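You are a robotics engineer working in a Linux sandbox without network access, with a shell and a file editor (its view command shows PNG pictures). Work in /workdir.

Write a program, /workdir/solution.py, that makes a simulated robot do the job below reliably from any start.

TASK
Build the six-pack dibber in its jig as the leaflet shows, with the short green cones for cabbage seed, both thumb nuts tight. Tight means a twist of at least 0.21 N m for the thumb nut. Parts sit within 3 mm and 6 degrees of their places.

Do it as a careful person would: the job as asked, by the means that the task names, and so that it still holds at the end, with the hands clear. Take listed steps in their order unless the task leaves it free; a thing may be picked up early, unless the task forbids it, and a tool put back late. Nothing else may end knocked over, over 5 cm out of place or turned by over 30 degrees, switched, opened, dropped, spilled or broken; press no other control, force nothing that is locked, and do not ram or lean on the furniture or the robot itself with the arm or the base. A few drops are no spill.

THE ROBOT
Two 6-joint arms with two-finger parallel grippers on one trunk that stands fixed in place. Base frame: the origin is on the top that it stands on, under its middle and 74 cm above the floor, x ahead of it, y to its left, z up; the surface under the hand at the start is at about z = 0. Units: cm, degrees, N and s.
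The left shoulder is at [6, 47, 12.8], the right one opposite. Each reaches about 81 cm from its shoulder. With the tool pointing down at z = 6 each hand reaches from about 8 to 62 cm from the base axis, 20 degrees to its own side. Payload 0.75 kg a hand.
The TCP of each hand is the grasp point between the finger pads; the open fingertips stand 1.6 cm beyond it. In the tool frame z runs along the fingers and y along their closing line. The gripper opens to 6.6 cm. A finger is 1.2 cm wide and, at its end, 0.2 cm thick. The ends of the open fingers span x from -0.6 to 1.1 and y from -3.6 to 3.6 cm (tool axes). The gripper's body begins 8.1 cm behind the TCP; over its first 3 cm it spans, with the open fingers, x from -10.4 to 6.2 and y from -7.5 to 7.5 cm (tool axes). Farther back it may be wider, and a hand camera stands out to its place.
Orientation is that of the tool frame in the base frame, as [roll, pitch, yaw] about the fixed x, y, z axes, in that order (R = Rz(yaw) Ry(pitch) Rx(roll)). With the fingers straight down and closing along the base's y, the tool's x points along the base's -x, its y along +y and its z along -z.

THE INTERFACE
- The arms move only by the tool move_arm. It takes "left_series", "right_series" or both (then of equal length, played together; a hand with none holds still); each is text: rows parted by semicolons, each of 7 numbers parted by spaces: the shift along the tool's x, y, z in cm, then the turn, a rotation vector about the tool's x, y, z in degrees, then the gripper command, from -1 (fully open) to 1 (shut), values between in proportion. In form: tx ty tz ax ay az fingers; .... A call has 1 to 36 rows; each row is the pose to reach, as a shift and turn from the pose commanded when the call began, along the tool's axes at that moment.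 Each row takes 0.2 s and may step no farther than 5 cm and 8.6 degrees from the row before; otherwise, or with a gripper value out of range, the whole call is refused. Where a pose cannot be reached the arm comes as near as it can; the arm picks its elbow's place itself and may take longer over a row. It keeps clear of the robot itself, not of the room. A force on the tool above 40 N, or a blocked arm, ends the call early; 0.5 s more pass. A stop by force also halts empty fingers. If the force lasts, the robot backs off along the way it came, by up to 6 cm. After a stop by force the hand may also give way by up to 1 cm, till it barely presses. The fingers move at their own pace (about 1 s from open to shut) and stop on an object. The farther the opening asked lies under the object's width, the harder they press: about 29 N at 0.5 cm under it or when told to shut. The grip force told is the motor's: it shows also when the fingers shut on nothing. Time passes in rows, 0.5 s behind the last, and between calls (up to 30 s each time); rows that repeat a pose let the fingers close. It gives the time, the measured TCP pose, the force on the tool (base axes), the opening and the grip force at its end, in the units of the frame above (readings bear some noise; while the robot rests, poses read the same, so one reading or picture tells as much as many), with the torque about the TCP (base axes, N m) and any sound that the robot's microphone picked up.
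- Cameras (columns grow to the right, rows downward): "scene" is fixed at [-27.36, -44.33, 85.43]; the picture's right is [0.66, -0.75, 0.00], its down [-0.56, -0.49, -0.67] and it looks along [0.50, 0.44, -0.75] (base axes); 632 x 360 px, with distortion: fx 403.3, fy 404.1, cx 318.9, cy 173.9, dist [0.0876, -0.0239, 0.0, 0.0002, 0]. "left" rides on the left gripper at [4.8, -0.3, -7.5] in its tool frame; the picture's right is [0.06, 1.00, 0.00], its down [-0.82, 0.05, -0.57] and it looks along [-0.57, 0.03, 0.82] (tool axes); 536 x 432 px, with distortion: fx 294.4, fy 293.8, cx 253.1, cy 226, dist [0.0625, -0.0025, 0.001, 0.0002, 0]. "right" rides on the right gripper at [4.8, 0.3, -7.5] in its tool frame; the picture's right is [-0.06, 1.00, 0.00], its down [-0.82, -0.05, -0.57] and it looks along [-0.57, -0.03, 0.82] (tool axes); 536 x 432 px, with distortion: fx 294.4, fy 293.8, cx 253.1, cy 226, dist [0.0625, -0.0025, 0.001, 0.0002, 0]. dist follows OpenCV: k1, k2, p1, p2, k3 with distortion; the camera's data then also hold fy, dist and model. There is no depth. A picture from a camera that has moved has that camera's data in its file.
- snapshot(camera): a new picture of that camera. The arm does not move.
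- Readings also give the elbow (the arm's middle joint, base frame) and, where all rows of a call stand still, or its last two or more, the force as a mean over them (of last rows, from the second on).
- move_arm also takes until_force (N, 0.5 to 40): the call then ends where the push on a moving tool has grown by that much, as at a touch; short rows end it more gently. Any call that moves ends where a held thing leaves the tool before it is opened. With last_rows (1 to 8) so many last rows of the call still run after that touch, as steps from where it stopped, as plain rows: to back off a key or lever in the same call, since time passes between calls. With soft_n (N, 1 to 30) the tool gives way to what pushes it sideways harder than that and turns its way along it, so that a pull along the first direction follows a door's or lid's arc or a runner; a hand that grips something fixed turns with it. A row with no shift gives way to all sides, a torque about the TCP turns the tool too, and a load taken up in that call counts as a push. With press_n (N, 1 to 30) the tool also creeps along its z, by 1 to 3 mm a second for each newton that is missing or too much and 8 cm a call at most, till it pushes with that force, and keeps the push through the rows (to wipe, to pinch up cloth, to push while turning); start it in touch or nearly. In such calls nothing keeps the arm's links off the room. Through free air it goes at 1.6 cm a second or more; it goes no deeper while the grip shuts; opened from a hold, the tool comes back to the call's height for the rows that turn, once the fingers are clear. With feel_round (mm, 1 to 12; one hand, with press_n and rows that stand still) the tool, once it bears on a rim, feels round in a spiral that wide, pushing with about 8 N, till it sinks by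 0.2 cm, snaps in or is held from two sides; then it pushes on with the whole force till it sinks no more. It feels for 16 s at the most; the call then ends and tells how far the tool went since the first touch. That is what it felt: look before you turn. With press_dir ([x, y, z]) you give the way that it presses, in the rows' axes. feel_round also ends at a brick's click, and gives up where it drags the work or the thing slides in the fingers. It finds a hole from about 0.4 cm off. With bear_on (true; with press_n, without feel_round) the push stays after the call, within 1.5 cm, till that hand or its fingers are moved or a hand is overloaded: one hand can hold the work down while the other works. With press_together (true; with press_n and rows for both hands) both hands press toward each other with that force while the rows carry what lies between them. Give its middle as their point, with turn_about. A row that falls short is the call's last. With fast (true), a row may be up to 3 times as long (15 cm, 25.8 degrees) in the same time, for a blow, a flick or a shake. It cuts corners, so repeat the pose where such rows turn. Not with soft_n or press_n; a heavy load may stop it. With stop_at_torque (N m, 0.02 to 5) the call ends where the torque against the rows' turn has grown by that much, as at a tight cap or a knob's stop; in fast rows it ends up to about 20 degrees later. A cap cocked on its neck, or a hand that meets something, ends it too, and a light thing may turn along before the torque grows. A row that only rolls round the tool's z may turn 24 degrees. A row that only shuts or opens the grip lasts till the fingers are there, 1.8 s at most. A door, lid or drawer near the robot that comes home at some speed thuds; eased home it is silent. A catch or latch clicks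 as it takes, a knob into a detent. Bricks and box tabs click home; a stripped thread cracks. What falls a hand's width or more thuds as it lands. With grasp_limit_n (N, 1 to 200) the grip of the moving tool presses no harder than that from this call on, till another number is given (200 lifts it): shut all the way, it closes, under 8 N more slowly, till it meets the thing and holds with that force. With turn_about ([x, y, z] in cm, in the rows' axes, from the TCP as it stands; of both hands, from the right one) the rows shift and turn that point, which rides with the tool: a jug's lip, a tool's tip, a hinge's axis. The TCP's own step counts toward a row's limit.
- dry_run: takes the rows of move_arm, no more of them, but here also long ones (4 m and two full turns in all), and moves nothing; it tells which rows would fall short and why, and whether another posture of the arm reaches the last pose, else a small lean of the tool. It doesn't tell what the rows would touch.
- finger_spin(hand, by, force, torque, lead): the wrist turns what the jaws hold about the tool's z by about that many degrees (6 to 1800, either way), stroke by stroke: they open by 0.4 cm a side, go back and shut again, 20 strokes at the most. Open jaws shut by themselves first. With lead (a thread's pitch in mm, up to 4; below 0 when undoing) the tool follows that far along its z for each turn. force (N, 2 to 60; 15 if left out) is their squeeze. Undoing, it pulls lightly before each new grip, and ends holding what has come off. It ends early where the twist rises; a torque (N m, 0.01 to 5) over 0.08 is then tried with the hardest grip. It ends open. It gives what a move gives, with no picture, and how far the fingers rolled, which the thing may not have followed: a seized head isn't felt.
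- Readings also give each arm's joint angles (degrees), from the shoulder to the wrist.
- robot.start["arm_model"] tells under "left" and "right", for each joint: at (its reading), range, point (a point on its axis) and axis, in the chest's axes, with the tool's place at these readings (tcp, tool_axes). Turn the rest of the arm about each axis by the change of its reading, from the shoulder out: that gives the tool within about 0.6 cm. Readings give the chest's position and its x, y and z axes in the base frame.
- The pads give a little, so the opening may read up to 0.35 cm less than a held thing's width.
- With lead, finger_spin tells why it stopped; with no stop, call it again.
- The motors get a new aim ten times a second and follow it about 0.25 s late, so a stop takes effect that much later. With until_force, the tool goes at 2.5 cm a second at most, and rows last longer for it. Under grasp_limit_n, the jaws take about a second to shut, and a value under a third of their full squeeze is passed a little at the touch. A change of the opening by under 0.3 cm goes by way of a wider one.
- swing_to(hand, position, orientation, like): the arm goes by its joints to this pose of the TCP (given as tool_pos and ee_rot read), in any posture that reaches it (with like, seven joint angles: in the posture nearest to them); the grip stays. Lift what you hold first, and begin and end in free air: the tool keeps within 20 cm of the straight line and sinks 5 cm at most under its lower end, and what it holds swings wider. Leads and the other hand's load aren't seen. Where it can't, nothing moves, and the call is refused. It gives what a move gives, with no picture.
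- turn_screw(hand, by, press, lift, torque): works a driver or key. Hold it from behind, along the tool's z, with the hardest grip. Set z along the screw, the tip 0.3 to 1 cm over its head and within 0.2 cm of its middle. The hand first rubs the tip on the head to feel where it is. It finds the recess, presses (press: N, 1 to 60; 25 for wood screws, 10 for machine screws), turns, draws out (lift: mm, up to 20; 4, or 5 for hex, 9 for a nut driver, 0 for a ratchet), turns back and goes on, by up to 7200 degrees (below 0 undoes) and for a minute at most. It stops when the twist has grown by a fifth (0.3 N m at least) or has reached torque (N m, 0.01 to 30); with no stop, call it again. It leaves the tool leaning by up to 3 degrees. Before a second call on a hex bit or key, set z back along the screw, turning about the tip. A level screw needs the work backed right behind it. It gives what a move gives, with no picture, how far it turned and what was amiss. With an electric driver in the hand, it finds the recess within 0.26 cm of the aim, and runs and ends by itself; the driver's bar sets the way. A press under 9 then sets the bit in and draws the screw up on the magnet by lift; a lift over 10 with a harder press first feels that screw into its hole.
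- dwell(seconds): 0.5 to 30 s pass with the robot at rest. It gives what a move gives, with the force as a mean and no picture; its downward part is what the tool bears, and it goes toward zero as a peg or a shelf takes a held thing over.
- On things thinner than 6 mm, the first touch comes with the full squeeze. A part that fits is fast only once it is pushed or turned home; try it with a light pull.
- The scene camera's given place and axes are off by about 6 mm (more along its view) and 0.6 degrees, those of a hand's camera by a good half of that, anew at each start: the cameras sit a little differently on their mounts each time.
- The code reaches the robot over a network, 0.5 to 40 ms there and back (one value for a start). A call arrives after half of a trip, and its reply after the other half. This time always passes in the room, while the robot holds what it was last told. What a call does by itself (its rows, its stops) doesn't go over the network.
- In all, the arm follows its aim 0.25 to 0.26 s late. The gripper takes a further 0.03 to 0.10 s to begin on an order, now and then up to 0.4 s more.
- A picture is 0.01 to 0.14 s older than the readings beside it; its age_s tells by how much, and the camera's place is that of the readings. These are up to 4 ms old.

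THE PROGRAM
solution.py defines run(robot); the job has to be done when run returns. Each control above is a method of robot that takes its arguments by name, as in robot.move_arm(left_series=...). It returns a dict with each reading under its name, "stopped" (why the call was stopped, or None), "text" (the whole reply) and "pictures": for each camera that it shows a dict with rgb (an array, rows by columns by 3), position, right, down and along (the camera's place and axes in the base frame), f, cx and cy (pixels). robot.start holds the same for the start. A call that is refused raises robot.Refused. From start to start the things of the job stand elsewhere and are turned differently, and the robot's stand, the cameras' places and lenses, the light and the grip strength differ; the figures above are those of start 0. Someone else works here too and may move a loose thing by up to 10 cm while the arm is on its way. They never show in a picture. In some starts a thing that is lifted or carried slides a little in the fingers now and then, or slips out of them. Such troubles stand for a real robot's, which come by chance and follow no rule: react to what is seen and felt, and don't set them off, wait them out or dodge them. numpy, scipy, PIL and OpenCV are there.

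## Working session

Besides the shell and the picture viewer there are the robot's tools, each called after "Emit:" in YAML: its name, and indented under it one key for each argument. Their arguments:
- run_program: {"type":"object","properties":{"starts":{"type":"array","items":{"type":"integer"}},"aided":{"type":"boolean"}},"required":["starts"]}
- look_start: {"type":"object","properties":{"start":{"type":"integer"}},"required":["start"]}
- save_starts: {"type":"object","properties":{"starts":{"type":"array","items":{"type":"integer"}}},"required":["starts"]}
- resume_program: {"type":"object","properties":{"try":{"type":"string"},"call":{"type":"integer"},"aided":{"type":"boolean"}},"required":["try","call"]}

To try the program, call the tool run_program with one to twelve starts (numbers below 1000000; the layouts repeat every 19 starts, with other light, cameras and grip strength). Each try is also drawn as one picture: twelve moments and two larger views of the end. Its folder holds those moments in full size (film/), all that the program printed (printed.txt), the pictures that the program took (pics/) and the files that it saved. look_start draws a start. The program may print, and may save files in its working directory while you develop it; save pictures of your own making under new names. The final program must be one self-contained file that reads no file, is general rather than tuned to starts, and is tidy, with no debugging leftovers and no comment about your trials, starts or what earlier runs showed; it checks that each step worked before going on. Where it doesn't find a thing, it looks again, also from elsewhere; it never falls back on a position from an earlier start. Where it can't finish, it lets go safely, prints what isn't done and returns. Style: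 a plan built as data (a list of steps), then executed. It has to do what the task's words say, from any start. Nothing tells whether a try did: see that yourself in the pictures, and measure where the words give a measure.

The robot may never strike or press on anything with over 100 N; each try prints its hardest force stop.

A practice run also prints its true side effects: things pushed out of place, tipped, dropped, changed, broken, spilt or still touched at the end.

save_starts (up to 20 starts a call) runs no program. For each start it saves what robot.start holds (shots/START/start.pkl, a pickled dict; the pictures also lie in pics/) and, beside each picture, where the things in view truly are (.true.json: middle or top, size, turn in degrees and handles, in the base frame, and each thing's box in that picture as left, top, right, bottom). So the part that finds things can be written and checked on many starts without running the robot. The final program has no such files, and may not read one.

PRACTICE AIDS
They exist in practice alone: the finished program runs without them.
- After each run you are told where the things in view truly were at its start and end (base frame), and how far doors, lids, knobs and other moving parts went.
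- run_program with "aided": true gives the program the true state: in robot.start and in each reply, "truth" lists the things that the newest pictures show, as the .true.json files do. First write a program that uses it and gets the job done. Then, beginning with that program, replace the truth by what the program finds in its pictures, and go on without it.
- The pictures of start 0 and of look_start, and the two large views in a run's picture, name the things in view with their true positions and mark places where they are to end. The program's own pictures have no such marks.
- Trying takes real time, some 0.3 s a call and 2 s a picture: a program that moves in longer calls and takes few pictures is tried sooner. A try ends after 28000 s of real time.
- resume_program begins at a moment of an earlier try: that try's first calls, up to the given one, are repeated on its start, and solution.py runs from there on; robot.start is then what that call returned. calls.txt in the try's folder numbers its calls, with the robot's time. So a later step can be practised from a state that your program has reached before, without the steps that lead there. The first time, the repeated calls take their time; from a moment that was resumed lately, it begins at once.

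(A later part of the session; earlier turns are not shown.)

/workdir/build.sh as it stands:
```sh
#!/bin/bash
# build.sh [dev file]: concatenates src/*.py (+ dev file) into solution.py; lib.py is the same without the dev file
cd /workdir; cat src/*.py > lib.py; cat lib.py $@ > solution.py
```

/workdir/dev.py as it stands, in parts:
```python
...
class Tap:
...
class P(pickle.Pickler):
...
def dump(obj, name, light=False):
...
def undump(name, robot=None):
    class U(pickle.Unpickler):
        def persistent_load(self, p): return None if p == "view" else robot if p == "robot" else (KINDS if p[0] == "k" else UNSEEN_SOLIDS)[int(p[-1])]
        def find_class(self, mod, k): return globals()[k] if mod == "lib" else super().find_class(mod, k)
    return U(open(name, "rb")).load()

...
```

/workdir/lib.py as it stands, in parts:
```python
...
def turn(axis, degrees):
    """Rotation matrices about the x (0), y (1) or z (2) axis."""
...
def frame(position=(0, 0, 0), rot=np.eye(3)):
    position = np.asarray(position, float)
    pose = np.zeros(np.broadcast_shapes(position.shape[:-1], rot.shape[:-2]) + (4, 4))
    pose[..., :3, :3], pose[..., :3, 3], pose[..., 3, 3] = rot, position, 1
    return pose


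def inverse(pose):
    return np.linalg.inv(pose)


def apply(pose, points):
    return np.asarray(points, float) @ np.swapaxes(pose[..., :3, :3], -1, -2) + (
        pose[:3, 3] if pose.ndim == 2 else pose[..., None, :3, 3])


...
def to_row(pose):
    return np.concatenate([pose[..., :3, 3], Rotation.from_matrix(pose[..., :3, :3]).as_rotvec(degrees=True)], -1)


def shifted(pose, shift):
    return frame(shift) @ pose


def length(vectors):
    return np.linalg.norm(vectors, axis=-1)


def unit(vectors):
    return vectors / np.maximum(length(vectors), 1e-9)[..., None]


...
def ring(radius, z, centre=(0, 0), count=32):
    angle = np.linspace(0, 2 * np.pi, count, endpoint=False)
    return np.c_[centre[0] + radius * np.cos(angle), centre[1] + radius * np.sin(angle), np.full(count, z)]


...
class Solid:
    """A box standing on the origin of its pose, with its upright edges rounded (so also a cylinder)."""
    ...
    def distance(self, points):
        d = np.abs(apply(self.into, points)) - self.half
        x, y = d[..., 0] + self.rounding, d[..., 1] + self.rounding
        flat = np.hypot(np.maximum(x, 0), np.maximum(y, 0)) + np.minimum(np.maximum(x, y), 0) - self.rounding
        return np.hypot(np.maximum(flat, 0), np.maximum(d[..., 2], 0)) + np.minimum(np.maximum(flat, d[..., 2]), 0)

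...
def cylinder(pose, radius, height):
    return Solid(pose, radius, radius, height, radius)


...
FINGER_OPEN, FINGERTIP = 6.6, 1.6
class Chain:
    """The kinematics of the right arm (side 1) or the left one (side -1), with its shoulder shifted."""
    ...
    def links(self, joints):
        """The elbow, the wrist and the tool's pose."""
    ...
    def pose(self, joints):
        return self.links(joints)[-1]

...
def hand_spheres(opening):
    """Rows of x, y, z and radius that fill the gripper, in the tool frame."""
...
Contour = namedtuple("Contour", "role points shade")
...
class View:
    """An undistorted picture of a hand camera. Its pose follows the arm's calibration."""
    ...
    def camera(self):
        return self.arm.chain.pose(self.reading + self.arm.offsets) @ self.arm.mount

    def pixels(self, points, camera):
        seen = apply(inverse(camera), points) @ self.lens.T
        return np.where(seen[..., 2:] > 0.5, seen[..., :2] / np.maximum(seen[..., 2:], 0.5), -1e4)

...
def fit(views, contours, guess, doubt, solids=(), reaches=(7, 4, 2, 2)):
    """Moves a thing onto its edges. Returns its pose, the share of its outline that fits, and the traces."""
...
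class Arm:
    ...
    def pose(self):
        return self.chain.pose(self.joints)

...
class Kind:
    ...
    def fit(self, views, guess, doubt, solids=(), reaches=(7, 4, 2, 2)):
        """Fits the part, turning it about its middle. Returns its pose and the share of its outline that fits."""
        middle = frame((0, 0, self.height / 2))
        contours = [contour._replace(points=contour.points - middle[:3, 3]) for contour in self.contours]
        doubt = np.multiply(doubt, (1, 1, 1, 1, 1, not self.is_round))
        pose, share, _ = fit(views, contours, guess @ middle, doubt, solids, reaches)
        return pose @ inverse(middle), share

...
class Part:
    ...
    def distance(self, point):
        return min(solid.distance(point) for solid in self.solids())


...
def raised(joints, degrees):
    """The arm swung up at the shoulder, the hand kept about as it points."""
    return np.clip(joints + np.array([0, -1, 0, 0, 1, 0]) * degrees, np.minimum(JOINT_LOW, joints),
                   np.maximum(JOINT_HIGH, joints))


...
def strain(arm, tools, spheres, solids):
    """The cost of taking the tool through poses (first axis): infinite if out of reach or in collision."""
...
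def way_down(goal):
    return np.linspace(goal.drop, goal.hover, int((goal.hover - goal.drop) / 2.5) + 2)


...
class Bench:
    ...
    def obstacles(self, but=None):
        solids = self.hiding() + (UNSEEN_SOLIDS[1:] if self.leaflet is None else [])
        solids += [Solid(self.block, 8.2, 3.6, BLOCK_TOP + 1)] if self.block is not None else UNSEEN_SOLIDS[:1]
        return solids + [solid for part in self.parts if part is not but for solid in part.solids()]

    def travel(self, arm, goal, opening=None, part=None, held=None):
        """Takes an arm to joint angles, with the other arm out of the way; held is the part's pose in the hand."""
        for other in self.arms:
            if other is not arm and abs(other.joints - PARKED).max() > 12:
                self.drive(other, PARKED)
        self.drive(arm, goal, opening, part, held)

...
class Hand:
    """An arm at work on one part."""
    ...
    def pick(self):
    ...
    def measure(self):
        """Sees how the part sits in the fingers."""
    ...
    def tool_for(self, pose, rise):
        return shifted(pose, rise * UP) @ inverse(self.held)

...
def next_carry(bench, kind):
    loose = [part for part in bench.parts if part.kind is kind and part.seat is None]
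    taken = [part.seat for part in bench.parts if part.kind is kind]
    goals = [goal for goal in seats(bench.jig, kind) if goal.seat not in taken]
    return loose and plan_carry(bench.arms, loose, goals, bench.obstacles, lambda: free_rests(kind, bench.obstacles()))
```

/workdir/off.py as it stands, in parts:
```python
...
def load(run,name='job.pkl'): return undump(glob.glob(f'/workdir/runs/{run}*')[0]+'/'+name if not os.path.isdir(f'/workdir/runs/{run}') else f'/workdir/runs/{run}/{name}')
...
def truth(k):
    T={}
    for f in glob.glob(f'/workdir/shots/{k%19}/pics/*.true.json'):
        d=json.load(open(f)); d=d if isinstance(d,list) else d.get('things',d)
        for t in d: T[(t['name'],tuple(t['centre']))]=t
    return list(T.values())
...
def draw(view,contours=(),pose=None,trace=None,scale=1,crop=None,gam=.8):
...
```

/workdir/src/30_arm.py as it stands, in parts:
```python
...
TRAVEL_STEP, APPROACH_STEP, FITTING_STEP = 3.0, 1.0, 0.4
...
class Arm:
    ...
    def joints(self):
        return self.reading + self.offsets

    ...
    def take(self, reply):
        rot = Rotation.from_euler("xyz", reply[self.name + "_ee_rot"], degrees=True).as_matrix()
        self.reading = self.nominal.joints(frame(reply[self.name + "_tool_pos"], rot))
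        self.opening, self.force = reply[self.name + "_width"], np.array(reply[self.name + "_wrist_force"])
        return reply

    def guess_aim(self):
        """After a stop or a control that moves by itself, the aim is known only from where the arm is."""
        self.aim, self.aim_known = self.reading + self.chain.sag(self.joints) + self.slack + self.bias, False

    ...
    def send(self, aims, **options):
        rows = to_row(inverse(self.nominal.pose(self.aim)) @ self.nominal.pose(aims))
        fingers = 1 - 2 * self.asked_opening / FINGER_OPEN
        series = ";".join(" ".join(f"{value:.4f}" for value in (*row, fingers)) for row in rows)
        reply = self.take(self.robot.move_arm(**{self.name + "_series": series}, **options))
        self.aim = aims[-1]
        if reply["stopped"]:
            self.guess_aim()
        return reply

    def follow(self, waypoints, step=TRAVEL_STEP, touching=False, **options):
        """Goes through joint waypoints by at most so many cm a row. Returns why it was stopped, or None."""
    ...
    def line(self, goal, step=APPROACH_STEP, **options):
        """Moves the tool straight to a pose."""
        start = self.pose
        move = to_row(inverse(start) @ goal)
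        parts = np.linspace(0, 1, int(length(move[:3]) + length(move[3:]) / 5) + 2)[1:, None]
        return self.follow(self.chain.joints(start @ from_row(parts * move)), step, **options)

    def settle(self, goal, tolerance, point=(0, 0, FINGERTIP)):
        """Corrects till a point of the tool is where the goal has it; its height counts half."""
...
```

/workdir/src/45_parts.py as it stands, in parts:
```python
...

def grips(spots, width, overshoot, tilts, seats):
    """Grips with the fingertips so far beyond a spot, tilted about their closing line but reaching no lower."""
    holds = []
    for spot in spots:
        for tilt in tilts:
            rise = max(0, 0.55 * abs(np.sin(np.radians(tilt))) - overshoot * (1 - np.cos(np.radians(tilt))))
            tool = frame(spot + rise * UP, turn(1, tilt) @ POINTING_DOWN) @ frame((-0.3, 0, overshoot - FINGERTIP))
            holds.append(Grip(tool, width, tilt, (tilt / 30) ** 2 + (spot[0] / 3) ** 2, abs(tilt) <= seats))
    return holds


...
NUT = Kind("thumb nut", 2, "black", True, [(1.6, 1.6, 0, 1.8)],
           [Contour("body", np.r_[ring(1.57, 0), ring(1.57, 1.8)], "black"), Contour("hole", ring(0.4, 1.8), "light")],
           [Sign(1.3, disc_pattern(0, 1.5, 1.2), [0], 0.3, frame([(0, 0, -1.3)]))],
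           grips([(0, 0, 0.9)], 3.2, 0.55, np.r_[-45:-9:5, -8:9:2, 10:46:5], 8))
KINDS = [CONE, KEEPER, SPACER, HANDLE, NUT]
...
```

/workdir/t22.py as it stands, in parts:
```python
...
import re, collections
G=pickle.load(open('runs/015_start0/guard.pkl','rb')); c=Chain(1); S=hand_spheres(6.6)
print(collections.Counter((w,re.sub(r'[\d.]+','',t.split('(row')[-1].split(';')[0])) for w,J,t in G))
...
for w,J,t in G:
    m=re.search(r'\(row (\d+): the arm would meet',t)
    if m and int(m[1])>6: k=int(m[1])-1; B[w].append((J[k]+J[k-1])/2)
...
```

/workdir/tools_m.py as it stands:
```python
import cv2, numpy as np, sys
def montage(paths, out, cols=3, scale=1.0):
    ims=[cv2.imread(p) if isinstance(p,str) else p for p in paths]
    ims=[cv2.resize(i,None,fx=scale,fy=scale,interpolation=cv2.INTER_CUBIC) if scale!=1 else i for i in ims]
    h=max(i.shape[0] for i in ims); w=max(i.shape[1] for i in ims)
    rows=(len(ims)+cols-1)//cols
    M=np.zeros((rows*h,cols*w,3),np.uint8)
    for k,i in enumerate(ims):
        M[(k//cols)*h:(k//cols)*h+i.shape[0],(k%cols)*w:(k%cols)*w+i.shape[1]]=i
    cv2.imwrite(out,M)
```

```bash
cd /workdir && cat > t23.py <<'EOF'
from off import *
import re
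G=pickle.load(open('runs/015_start0/guard.pkl','rb')); c=Chain(1); S=hand_spheres(6.6); n=len(S)
ok=[];bad=[]
for w,J,t in G:
    if w!='base': continue
    m=re.search(r'\(row (\d+): the arm would meet',t)
    k=int(m[1])-1 if m else 36
    ok.append(J[max(5,k-3):k]); 
    if m: bad.append(J[k])
ok=np.concatenate(ok); bad=np.array(bad)
def loc(J,rot):
    C=apply(c.pose(J),S[:,:3])-[6,-47,0]
    return np.einsum('nji,nkj->nki',turn(2,J[:,0]*rot),C)
Co,Cb=loc(ok,0),loc(bad,0)
# free map in (r,z), fixed frame and (x,y) slices
ims=[]
for rot in (0,1):
  C=loc(ok,rot)
  row=[]
  for z0,z1 in ((0,4),(4,8),(8,12),(12,16),(16,20),(20,26)):
    im=np.zeros((300,300,3),np.uint8)
    for p,r in zip(C.reshape(-1,3),np.tile(S[:,3],len(C))):
        if z0<=p[2]<z1: cv2.circle(im,(int(150+p[0]*8),int(150-p[1]*8)),int(r*8),(0,140,0),-1)
    cv2.circle(im,(150,150),52,(255,255,255),1); cv2.circle(im,(150,150),84,(255,255,0),1); cv2.putText(im,f'{z0}-{z1}',(5,290),0,.6,(255,255,255)); row.append(im)
  ims.append(np.hstack(row))
cv2.imwrite('v.png',np.vstack(ims))
EOF
python t23.py
```

```text
(no output)
```

View /workdir/v.png

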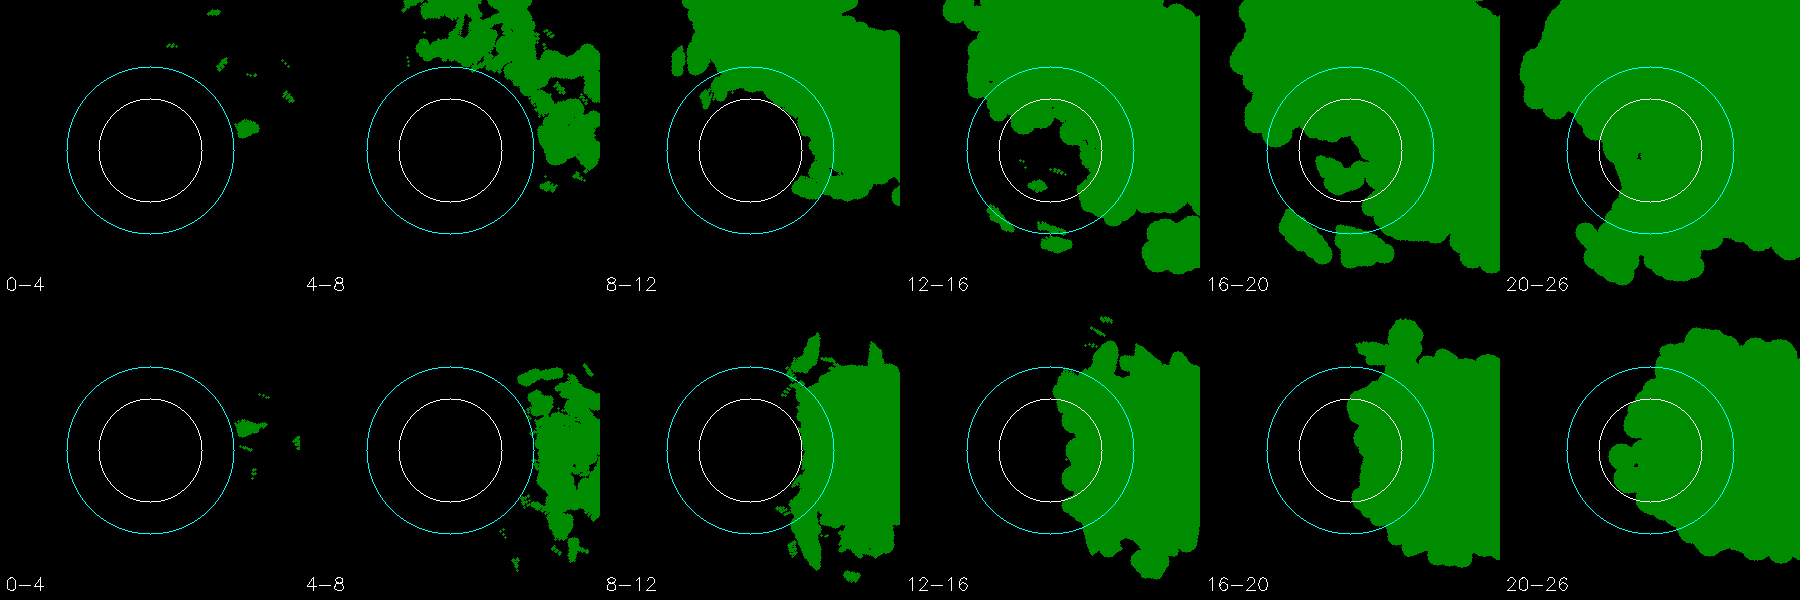

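```bash
cd /workdir && cat > t23.py <<'EOF'
from off import *
from scipy.optimize import least_squares
B=pickle.load(open('guardB.pkl','rb')); c=Chain(1); S=hand_spheres(6.6)
J=np.array(B['base']); C=apply(c.pose(J),S[:,:3])
def d(x):
    s=[Solid(frame((6+x[0],-47+x[1],0)),x[2],x[3],x[4]), cylinder(frame((6,-47,0)),x[6],x[7])]
    return (np.min([q.distance(C) for q in s],0)-S[:,3]).min(1)-x[5]
r=least_squares(d,[0,0,8,8,7,2,4,14],loss='soft_l1',f_scale=.2); print(r.x,np.percentile(d(r.x),[0,5,25,50,75,95,100]))
def d2(x):
    s=[Solid(frame((6,-47,0)),x[0],x[0],x[1]), cylinder(frame((6,-47,0)),x[2],x[3])]
    return (np.min([q.distance(C) for q in s],0)-S[:,3]).min(1)
for x in ([10.5,9.5,6.5,14],[10.5,10,6.5,14],[11,10,6.5,15]): print(x,np.percentile(d2(x),[0,5,25,50,75,95,100]))
for k in range(19):
    T=truth(k); m=min(T,key=lambda t:max(abs(t['centre'][0]-6),abs(abs(t['centre'][1])-47))); print(k,m['name'],m['centre'],end=' | ')
EOF
python t23.py
```

```text
[ 1.87 -0.66 10.73 13.14 11.03 -2.71  9.35 16.72] [-1.81 -0.96 -0.2  -0.02  0.27  0.7   2.05]
[10.5, 9.5, 6.5, 14] [-2.58 -1.87 -1.19 -0.88 -0.48  0.15  2.25]
[10.5, 10, 6.5, 14] [-2.79 -2.   -1.59 -1.1  -0.66  0.06  2.25]
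[11, 10, 6.5, 15] [-3.08 -2.37 -1.69 -1.38 -1.01 -0.41  1.46]
0 thumb nut [13.1, -34.9, 0.9] | 1 thumb nut [28.2, -43.1, 0.9] | 2 keeper plate [21.8, -41.4, 0.6] | 3 short cone [6.0, 33.3, 2.0] | 4 dibber handle [30.3, -40.2, 1.0] | 5 keeper plate [12.1, -21.8, 0.6] | 6 thumb nut [15.5, 35.8, 0.9] | 7 keeper plate [17.0, -29.3, 0.6] | 8 short cone [14.5, 29.2, 2.0] | 9 short cone [27.5, 24.1, 2.0] | 10 keeper plate [23.0, -34.4, 0.6] | 11 thumb nut [5.6, -29.0, 0.9] | 12 spacer [14.0, -24.0, 2.0] | 13 short cone [26.5, 39.8, 2.0] | 14 short cone [17.1, 34.1, 2.0] | 15 thumb nut [15.7, -31.4, 0.9] | 16 short cone [24.9, 26.0, 2.0] | 17 short cone [22.4, 29.9, 2.0] | 18 short cone [27.3, 34.8, 2.0] | 
```

```bash
cd /workdir && cat > t23.py <<'EOF'
from off import *
from scipy.optimize import least_squares, differential_evolution
B=pickle.load(open('guardB.pkl','rb')); c=Chain(1); S=hand_spheres(6.6)
J=np.array(B['base']); C=apply(c.pose(J),S[:,:3])
g=np.where(S[:,2]>-1,0,np.where(S[:,2]>-7,1,np.where(S[:,0]>3,3,np.where(S[:,0]<-3,4,np.where(S[:,2]>-10,2,5)))))
E=c.links(J)[0]; U=unit(E-c.shoulder)
def D(x):
    t=np.clip(((C-c.shoulder)*U[:,None]).sum(-1),0,30)
    cap=length(C-c.shoulder-t[...,None]*U[:,None])-x[6]
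    return np.array([Solid(frame((6+x[0],-47,0)),x[1],x[2],x[3],np.clip(x[4],0,min(x[1],x[2]))).distance(C),cap,cylinder(frame((6,-47,0)),x[5],x[7]).distance(C)])-S[:,3]-np.r_[0,x[8:13]][g]
def d(x): return D(x).min((0,2))
best=None; rng=np.random.default_rng(0)
for i in range(25):
    x0=np.r_[0,10,10,8,3,5,4,13,np.zeros(5)]+rng.normal(0,1,13)*np.r_[.5,1,1,1.5,2,1,1,1,np.ones(5)*.5]
    r=least_squares(lambda x:np.r_[d(x),.1*x[8:]],x0,loss='soft_l1',f_scale=.2,max_nfev=60)
    if best is None or r.cost<best.cost: best=r; print(r.cost,r.x,np.percentile(d(r.x),[0,5,25,50,75,95,100]))
dd=D(best.x); import collections
print(collections.Counter(zip(dd.min(2).argmin(0).tolist(),g[dd.min(0).argmin(1)].tolist())))
EOF
python t23.py
```

```text
2.745805616557775 [-5.15 16.1  10.41  8.38  9.65  6.6   3.86 14.05  0.12  0.    0.   -0.76  0.  ] [-0.89 -0.44 -0.13 -0.02  0.13  0.49  0.62]
2.7419395648909193 [-7.16 18.09 10.41  8.38  9.63  6.6   3.87 14.04  0.11  0.    0.25 -0.81 -0.  ] [-0.89 -0.44 -0.13 -0.02  0.13  0.49  0.62]
2.71560096041786 [-0.72 11.67 10.43  8.38  9.69  6.61  3.87 14.04  0.11  0.    0.   -0.81  0.  ] [-0.91 -0.45 -0.13 -0.01  0.12  0.48  0.62]
Counter({(0, 0): 72, (2, 1): 28, (0, 1): 25, (2, 0): 5, (1, 0): 3, (1, 4): 2})
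```

```bash
cd /workdir
cat > t24.py <<'EOF'
from off import *
b=load('013_start0'); V=[v for t,v in b.views]
b2,S=load('010_start0'); N=[s for s in S if s[2]==4]
def big(v,rings,pose,half=40,sc=8):
    u=v.pixels(apply(pose,[(0,0,1)]),v.camera)[0].astype(int)
    im=cv2.copyMakeBorder((255*(v.rgb[...,::-1]/255.)**.7).astype(np.uint8),half,half,half,half,0)[u[1]:u[1]+2*half,u[0]:u[0]+2*half]
    im=cv2.resize(im,(520,520),interpolation=cv2.INTER_CUBIC); sc=260/half
    for r,z,col in rings:
        for p in (v.pixels(apply(pose,ring(r,z,count=24)),v.camera)-u+half+.5)*sc-.5: cv2.circle(im,tuple((p*16).round().astype(int)),20,col,-1,cv2.LINE_AA,4)
    return im
R=[(1.5,1.8,(0,0,255)),(1.5,.6,(0,255,255)),(.8,0,(0,255,0)),(.8,.6,(255,255,0)),(.36,1.8,(255,0,255)),(.42,0,(255,0,0))]
C=[Contour('face',ring(1.5,1.8),'dark'),Contour('hole',ring(.36,1.8),'light')]
p1,s,_=fit(V[4:8],C,frame((13.5,-34.9,0)),(.4,.4,.2,0,0,0)); print(s,p1[:3,3])
flip=frame((0,0,1.8),turn(0,180))
p0,s,_=fit(V[:4],[Contour('face',ring(.8,1.8),'light'),Contour('hole',ring(.42,1.8),'light')],frame((41.15,-9.3,0)),(.4,.4,.05,0,0,0)); print(s,p0[:3,3])
ims=[big(V[0],R,p0@flip),big(V[2],R,p0@flip),big(V[4],R,p1),big(V[6],R,p1),big(N[0][1],R,N[0][3],45),big(N[1][1],R,shifted(N[1][3],(0,0,.3)),70)]
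cv2.imwrite('v.png',np.vstack([np.hstack(ims[:3]),np.hstack(ims[3:])]))
EOF
python t24.py
```

```text
0.5608308605341247 [ 13.71 -35.04  -0.1 ]
0.45893719806763283 [41.36 -9.34  0.09]
```

View /workdir/v.png

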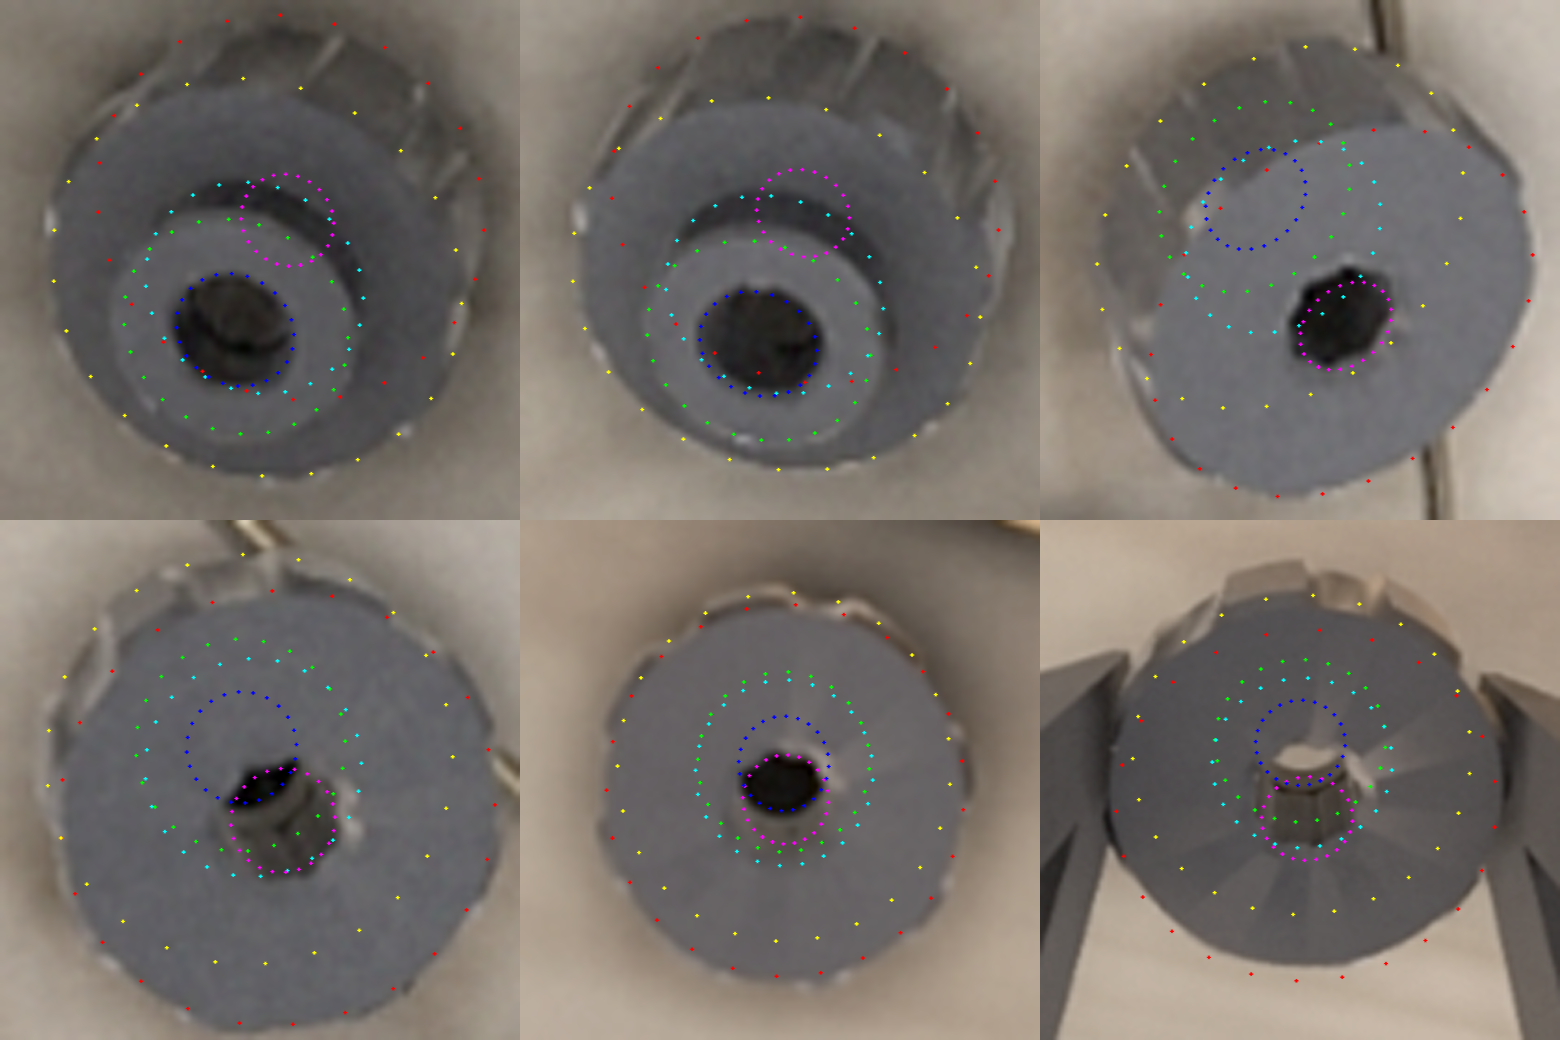

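```bash
cd /workdir && python - <<'EOF'
import re
s=open('src/45_parts.py').read()
s=s.replace("def grips(spots, width, overshoot, tilts, seats):","def grips(spots, width, overshoot, tilts, seats, pad=0.3, easy_tilt=30):")
s=s.replace("@ frame((-0.3, 0, overshoot - FINGERTIP))","@ frame((-pad, 0, overshoot - FINGERTIP))").replace("(tilt / 30) ** 2","(tilt / easy_tilt) ** 2")
s=s.replace("""[Contour("body", np.r_[ring(1.57, 0), ring(1.57, 1.8)], "black"), Contour("hole", ring(0.4, 1.8), "light")]""","""[Contour("face", ring(1.51, 1.8), "dark"), Contour("hole", ring(0.4, 1.8), "light")]""")
s=s.replace("np.r_[-45:-9:5, -8:9:2, 10:46:5], 8)","np.r_[-45:-9:5, -8:9:2, 10:46:5], 8, 0, 3)")
open('src/45_parts.py','w').write(s)
s=open('src/30_arm.py').read()
s=s.replace("""        if reply["stopped"]:
            self.guess_aim()
        return reply
""","""        if not reply["stopped"] and "out of reach" in reply["text"]:
            reply["stopped"] = "the arm fell short"
        if reply["stopped"]:
            self.guess_aim()
        return reply
""")
open('src/30_arm.py','w').write(s)
EOF
cat > x3.py <<'EOF'
def run(robot):
    tap = Tap(robot)
    try:
        b = undump("/workdir/runs/010_start0/b325.pkl", tap); tap.n = 325
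        if "left_tool_pos" in robot.start:
            for a in b.arms: a.take(robot.start); a.guess_aim()
        c = next_carry(b, NUT); print(c.arm.name, c.grip.tilt, c.cost)
        h = Hand(b, c); h.pick(); arm = h.arm
        def show(tag, r):
            print("[%d]" % tap.n, tag, "nut", (arm.pose @ h.held)[:3, 3], "F", r["left_wrist_force"], r["left_wrist_torque"], r["left_width"], r["left_joint angles"][-1])
            r = tap.snapshot(camera="left"); print("      ", [(t["name"][:9], t["centre"], t.get("tilt"), t.get("yaw")) for t in (r.get("truth") or []) if t["name"][:7] in ("thumb n", "dibber ") and t["centre"][2] > 3])
        goal = c.goal; poses = goal.pose @ NUT.turns
        tools = np.array([h.tool_for(poses, rise) for rise in way_down(goal)])
        pose = poses[strain(arm, tools, hand_spheres(h.opening), b.obstacles(h.part)).argmin()]
        above = arm.chain.joints(h.tool_for(pose, goal.hover))
        b.travel(arm, raised(above, 3), part=h.part, held=h.held); arm.follow([above], APPROACH_STEP); h.measure()
        arm.settle(h.tool_for(pose, goal.hover), 0.05, h.held[:3, 3]); print("goal", pose[:3, 3], to_row(h.held))
        show("hover", tap.log[-1][2] if tap.log[-1][0] != "snapshot" else tap.log[-2][2]); dump((b, h, pose), "hover.pkl", True)
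        for rise in (0.2, 0, -0.2, -0.4, -0.6):
            arm.line(h.tool_for(pose, rise), 0.2, touching=True); show(rise, tap.log[-1][2]); dump((b, h, pose), "n%d.pkl" % tap.n, True)
        for i in range(3):
            r = arm.take(tap.finger_spin(hand="left", by=720, force=15, torque=0.3, lead=1.25)); print(r["text"].split("chest axes")[1].split("\n")[1:]); show("spin", r)
    except Exception: traceback.print_exc(limit=-1)
EOF
./build.sh dev.py x3.py
```

```text
(no output)
```

Emit:
resume_program:
  try: "010_start0"
  call: 325
  aided: true

```text
start 0: the program ran to its end; ended at 666 s after 40 calls; force stops 0; side effects: none; picture: runs/016_start0/film.png
truly, at the start (base frame, cm): short cone middle [36.1, 30.1, 2.0], turned -71.0 degrees; short cone middle [40.2, 24.2, 2.0], turned -161.0 degrees; short cone middle [33.1, 21.9, 2.0], turned 97.0 degrees; short cone middle [17.5, 12.7, 2.0], turned 64.0 degrees; short cone middle [12.2, 14.4, 2.0], turned -66.0 degrees; short cone middle [29.9, -19.8, 2.0], turned 128.0 degrees; keeper plate middle [9.5, -20.3, 0.6], turned -106.0 degrees; dibber handle middle [21.2, -30.5, 1.0], turned -89.0 degrees; spacer middle [42.8, -13.6, 2.0], turned -144.0 degrees; spacer middle [39.2, -8.7, 2.0], turned -163.0 degrees; thumb nut middle [20.9, 5.8, 0.9], turned -173.0 degrees; thumb nut middle [13.1, -34.9, 0.9], turned 139.0 degrees; dibber plate middle [30.0, -5.0, 9.7], turned -90.0 degrees; long cone middle [23.8, 27.3, 4.1], turned -84.0 degrees; cone block middle [26.5, 25.3, 3.1], turned -84.0 degrees; long cone middle [28.1, 32.4, 4.1], turned -84.0 degrees
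truly, at the end (base frame, cm): short cone middle [32.1, -9.2, 4.7], turned 102.0 degrees; short cone middle [28.0, -1.0, 4.7], turned -64.0 degrees; short cone middle [32.1, -5.0, 4.7], turned 118.0 degrees; short cone middle [28.0, -5.1, 4.7], turned -22.0 degrees; short cone middle [32.1, -1.0, 4.7], turned -155.0 degrees; keeper plate middle [30.1, -5.2, 7.3], turned -90.0 degrees; dibber handle middle [30.2, -5.2, 12.9], turned -90.0 degrees; spacer middle [30.1, 2.3, 9.9], turned -96.0 degrees; spacer middle [30.1, -12.5, 9.9], turned -68.0 degrees; thumb nut middle [46.1, -4.8, 1.2], turned 163.0 degrees; thumb nut middle [13.1, -34.9, 0.9], turned 139.0 degrees; dibber plate middle [30.1, -5.1, 9.7], turned -90.0 degrees; cone block middle [26.5, 25.3, 3.1], turned -84.0 degrees; leaflet middle [56.7, -6.5, 13.3], turned -92.0 degrees; long cone middle [23.8, 27.3, 4.1], turned -84.0 degrees; long cone middle [28.1, 32.4, 4.1], turned -84.0 degrees
] 3.07 -54.2
       [('dibber ha', [29.9, -5.2, 12.9], 0, -90.0), ('thumb nut', [29.7, 2.1, 15.8], 8, -112.0), ('dibber pl', [29.9, -5.1, 9.7], 0, -90.0)]
[350] 0.2 nut [30.5   2.31 15.29] F [6.5, -15.5, 7.5] [0.18, 0.12, 0.02] 3.07 -53.8
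       [('dibber ha', [29.9, -5.2, 12.9], 0, -90.0), ('thumb nut', [29.8, 2.0, 15.7], 7, -112.0), ('dibber pl', [29.9, -5.1, 9.7], 0, -90.0)]
[352] 0 nut [30.5   2.33 15.25] F [7.0, -15.5, 9.1] [0.14, 0.07, 0.01] 3.04 -53.8
       [('dibber ha', [29.9, -5.2, 12.9], 0, -90.0), ('thumb nut', [29.8, 2.0, 15.7], 6, -112.0), ('dibber pl', [29.9, -5.1, 9.7], 0, -90.0)]
[354] -0.2 nut [30.49  2.34 15.24] F [2.6, -3.3, 11.0] [0.07, 0.16, 0.02] 3.04 -53.8
       [('dibber ha', [29.9, -5.2, 12.9], 0, -90.0), ('thumb nut', [29.7, 2.0, 15.6], 5, -112.0), ('dibber pl', [29.9, -5.1, 9.7], 0, -90.0)]
[356] -0.4 nut [30.5   2.32 15.24] F [-3.3, 8.8, 6.8] [-0.19, -0.14, -0.03] 3.04 -53.8
       [('dibber ha', [29.9, -5.2, 12.9], 0, -90.0), ('thumb nut', [29.8, 2.0, 15.6], 5, -112.0), ('dibber pl', [29.9, -5.1, 9.7], 0, -90.0)]
[358] -0.6 nut [30.51  2.3  15.24] F [-3.9, 9.9, 7.1] [-0.18, -0.19, -0.02] 3.04 -53.8
       [('dibber ha', [29.9, -5.2, 12.9], 0, -90.0), ('thumb nut', [29.8, 2.0, 15.6], 5, -112.0), ('dibber pl', [29.9, -5.1, 9.7], 0, -90.0)]
  [360] finger_spin: the arm has no room for the strokes []
['fingers rolled: 103.0', 'strokes: 5', 'stopped: the arm has no room for the strokes']
[360] spin nut [30.15  1.62 14.5 ] F [-2.4, 5.0, 0.7] [-0.23, -0.01, 0.02] 3.12 -175.1
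       [('dibber ha', [29.9, -5.2, 12.9], 0, -90.0), ('thumb nut', [29.7, 1.8, 15.2], 40, 157.0), ('dibber pl', [29.9, -5.1, 9.7], 0, -90.0)]
  [362] finger_spin: the arm has no room for the strokes []
['fingers rolled: 3.0', 'strokes: 3', 'stopped: the arm has no room for the strokes']
[362] spin nut [29.83  1.49 14.16] F [-4.6, 12.5, -0.6] [-0.24, -0.03, 0.02] 2.96 -155.8
       [('dibber ha', [30.1, -5.2, 12.9], 0, -90.0), ('thumb nut', [29.9, 1.1, 15.2], 42, 158.0), ('dibber pl', [30.0, -5.1, 9.7], 0, -90.0)]
  [364] finger_spin: the force on the tool changed by as much as was asked; the commanded pose is now the measured one []
['stopped: the force on the tool changed by as much as was asked; the commanded pose is now the measured one', 'fingers rolled: 0.0', 'strokes: 0']
[364] spin nut [29.79  1.01 18.77] F [-0.5, 0.0, -3.7] [-0.09, -0.11, -0.02] 6.55 -123.6
       [('dibber ha', [30.2, -5.2, 12.9], 0, -90.0), ('dibber pl', [30.1, -5.1, 9.7], 0, -90.0)]
```

```bash
cd /workdir && cat runs/016_start0/printed.txt | cut -c1-260
```

```text
left 0 0.18008499514355547
  before 0.59 [-0.04 -0.01  0.15  0.    0.    0.  ]
  gripped 3.07 [ 0.04  0.17 -0.05 -0.26 -0.04  0.01]
  held 0.76 [-0.19 -0.19  0.16 -0.15 -1.67  0.  ]
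  held 0.54 [-0.13 -0.    0.26  1.17 -5.87 -0.  ]
goal [30.42  2.38 14.8 ] [  0.37  -0.01   1.49  -0.   172.41  -1.94]
[348] hover nut [30.43  2.43 15.36] F [-5.9, 13.4, -4.8] [-0.26, -0.01, -0.08] 3.07 -54.2
       [('dibber ha', [29.9, -5.2, 12.9], 0, -90.0), ('thumb nut', [29.7, 2.1, 15.8], 8, -112.0), ('dibber pl', [29.9, -5.1, 9.7], 0, -90.0)]
[350] 0.2 nut [30.5   2.31 15.29] F [6.5, -15.5, 7.5] [0.18, 0.12, 0.02] 3.07 -53.8
       [('dibber ha', [29.9, -5.2, 12.9], 0, -90.0), ('thumb nut', [29.8, 2.0, 15.7], 7, -112.0), ('dibber pl', [29.9, -5.1, 9.7], 0, -90.0)]
[352] 0 nut [30.5   2.33 15.25] F [7.0, -15.5, 9.1] [0.14, 0.07, 0.01] 3.04 -53.8
       [('dibber ha', [29.9, -5.2, 12.9], 0, -90.0), ('thumb nut', [29.8, 2.0, 15.7], 6, -112.0), ('dibber pl', [29.9, -5.1, 9.7], 0, -90.0)]
[354] -0.2 nut [30.49  2.34 15.24] F [2.6, -3.3, 11.0] [0.07, 0.16, 0.02] 3.04 -53.8
       [('dibber ha', [29.9, -5.2, 12.9], 0, -90.0), ('thumb nut', [29.7, 2.0, 15.6], 5, -112.0), ('dibber pl', [29.9, -5.1, 9.7], 0, -90.0)]
[356] -0.4 nut [30.5   2.32 15.24] F [-3.3, 8.8, 6.8] [-0.19, -0.14, -0.03] 3.04 -53.8
       [('dibber ha', [29.9, -5.2, 12.9], 0, -90.0), ('thumb nut', [29.8, 2.0, 15.6], 5, -112.0), ('dibber pl', [29.9, -5.1, 9.7], 0, -90.0)]
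[358] -0.6 nut [30.51  2.3  15.24] F [-3.9, 9.9, 7.1] [-0.18, -0.19, -0.02] 3.04 -53.8
       [('dibber ha', [29.9, -5.2, 12.9], 0, -90.0), ('thumb nut', [29.8, 2.0, 15.6], 5, -112.0), ('dibber pl', [29.9, -5.1, 9.7], 0, -90.0)]
  [360] finger_spin: the arm has no room for the strokes []
['fingers rolled: 103.0', 'strokes: 5', 'stopped: the arm has no room for the strokes']
[360] spin nut [30.15  1.62 14.5 ] F [-2.4, 5.0, 0.7] [-0.23, -0.01, 0.02] 3.12 -175.1
       [('dibber ha', [29.9, -5.2, 12.9], 0, -90.0), ('thumb nut', [29.7, 1.8, 15.2], 40, 157.0), ('dibber pl', [29.9, -5.1, 9.7], 0, -90.0)]
  [362] finger_spin: the arm has no room for the strokes []
['fingers rolled: 3.0', 'strokes: 3', 'stopped: the arm has no room for the strokes']
[362] spin nut [29.83  1.49 14.16] F [-4.6, 12.5, -0.6] [-0.24, -0.03, 0.02] 2.96 -155.8
       [('dibber ha', [30.1, -5.2, 12.9], 0, -90.0), ('thumb nut', [29.9, 1.1, 15.2], 42, 158.0), ('dibber pl', [30.0, -5.1, 9.7], 0, -90.0)]
  [364] finger_spin: the force on the tool changed by as much as was asked; the commanded pose is now the measured one []
['stopped: the force on the tool changed by as much as was asked; the commanded pose is now the measured one', 'fingers rolled: 0.0', 'strokes: 0']
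[364] spin nut [29.79  1.01 18.77] F [-0.5, 0.0, -3.7] [-0.09, -0.11, -0.02] 6.55 -123.6
       [('dibber ha', [30.2, -5.2, 12.9], 0, -90.0), ('dibber pl', [30.1, -5.1, 9.7], 0, -90.0)]
```

```bash
cd /workdir
cat > t25.py <<'EOF'
from off import *
b,h,pose=load('016_start0','hover.pkl'); arm=h.arm
def pic(f):
    d=json.load(open(f[:-4]+'.json')); d['rgb']=cv2.imread(f)[...,::-1].copy(); return d
F=sorted(glob.glob('runs/016_start0/pics/*_left.png')); print(F)
arm.opening=3.07
V=[View(arm,pic(f)) for f in F[1:4]]
held=inverse(NUT.grips[len(NUT.grips)//2].tool); print(to_row(held))
ims=[]
for v in V:
    tool=v.camera@inverse(arm.mount)
    p,s=NUT.fit([v],tool@held,(0.25,0.12,0.25,1,4,1),(),(14,8,4,2,2)); print(s,to_row(inverse(tool@held)@p))
    ims.append(np.vstack([draw(v,NUT.contours,tool@held,scale=4,crop=280),draw(v,NUT.contours,p,scale=4,crop=280)]))
cv2.imwrite('v.png',np.hstack(ims))
EOF
python t25.py
```

```text
['runs/016_start0/pics/371_left.png', 'runs/016_start0/pics/384_left.png', 'runs/016_start0/pics/387_left.png', 'runs/016_start0/pics/391_left.png', 'runs/016_start0/pics/393_left.png', 'runs/016_start0/pics/395_left.png', 'runs/016_start0/pics/397_left.png', 'runs/016_start0/pics/399_left.png', 'runs/016_start0/pics/401_left.png', 'runs/016_start0/pics/404_left.png', 'runs/016_start0/pics/406_left.png', 'runs/016_start0/pics/409_left.png']
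[ -0.     0.     1.95   0.   180.     0.  ]
0.7666666666666667 [-0.23 -0.01  0.2  -0.03 -1.82  0.  ]
0.7777777777777778 [-0.29 -0.02  0.26  0.25 -0.95  0.  ]
0.7555555555555555 [-0.26 -0.02  0.23  0.05 -1.37  0.  ]
```

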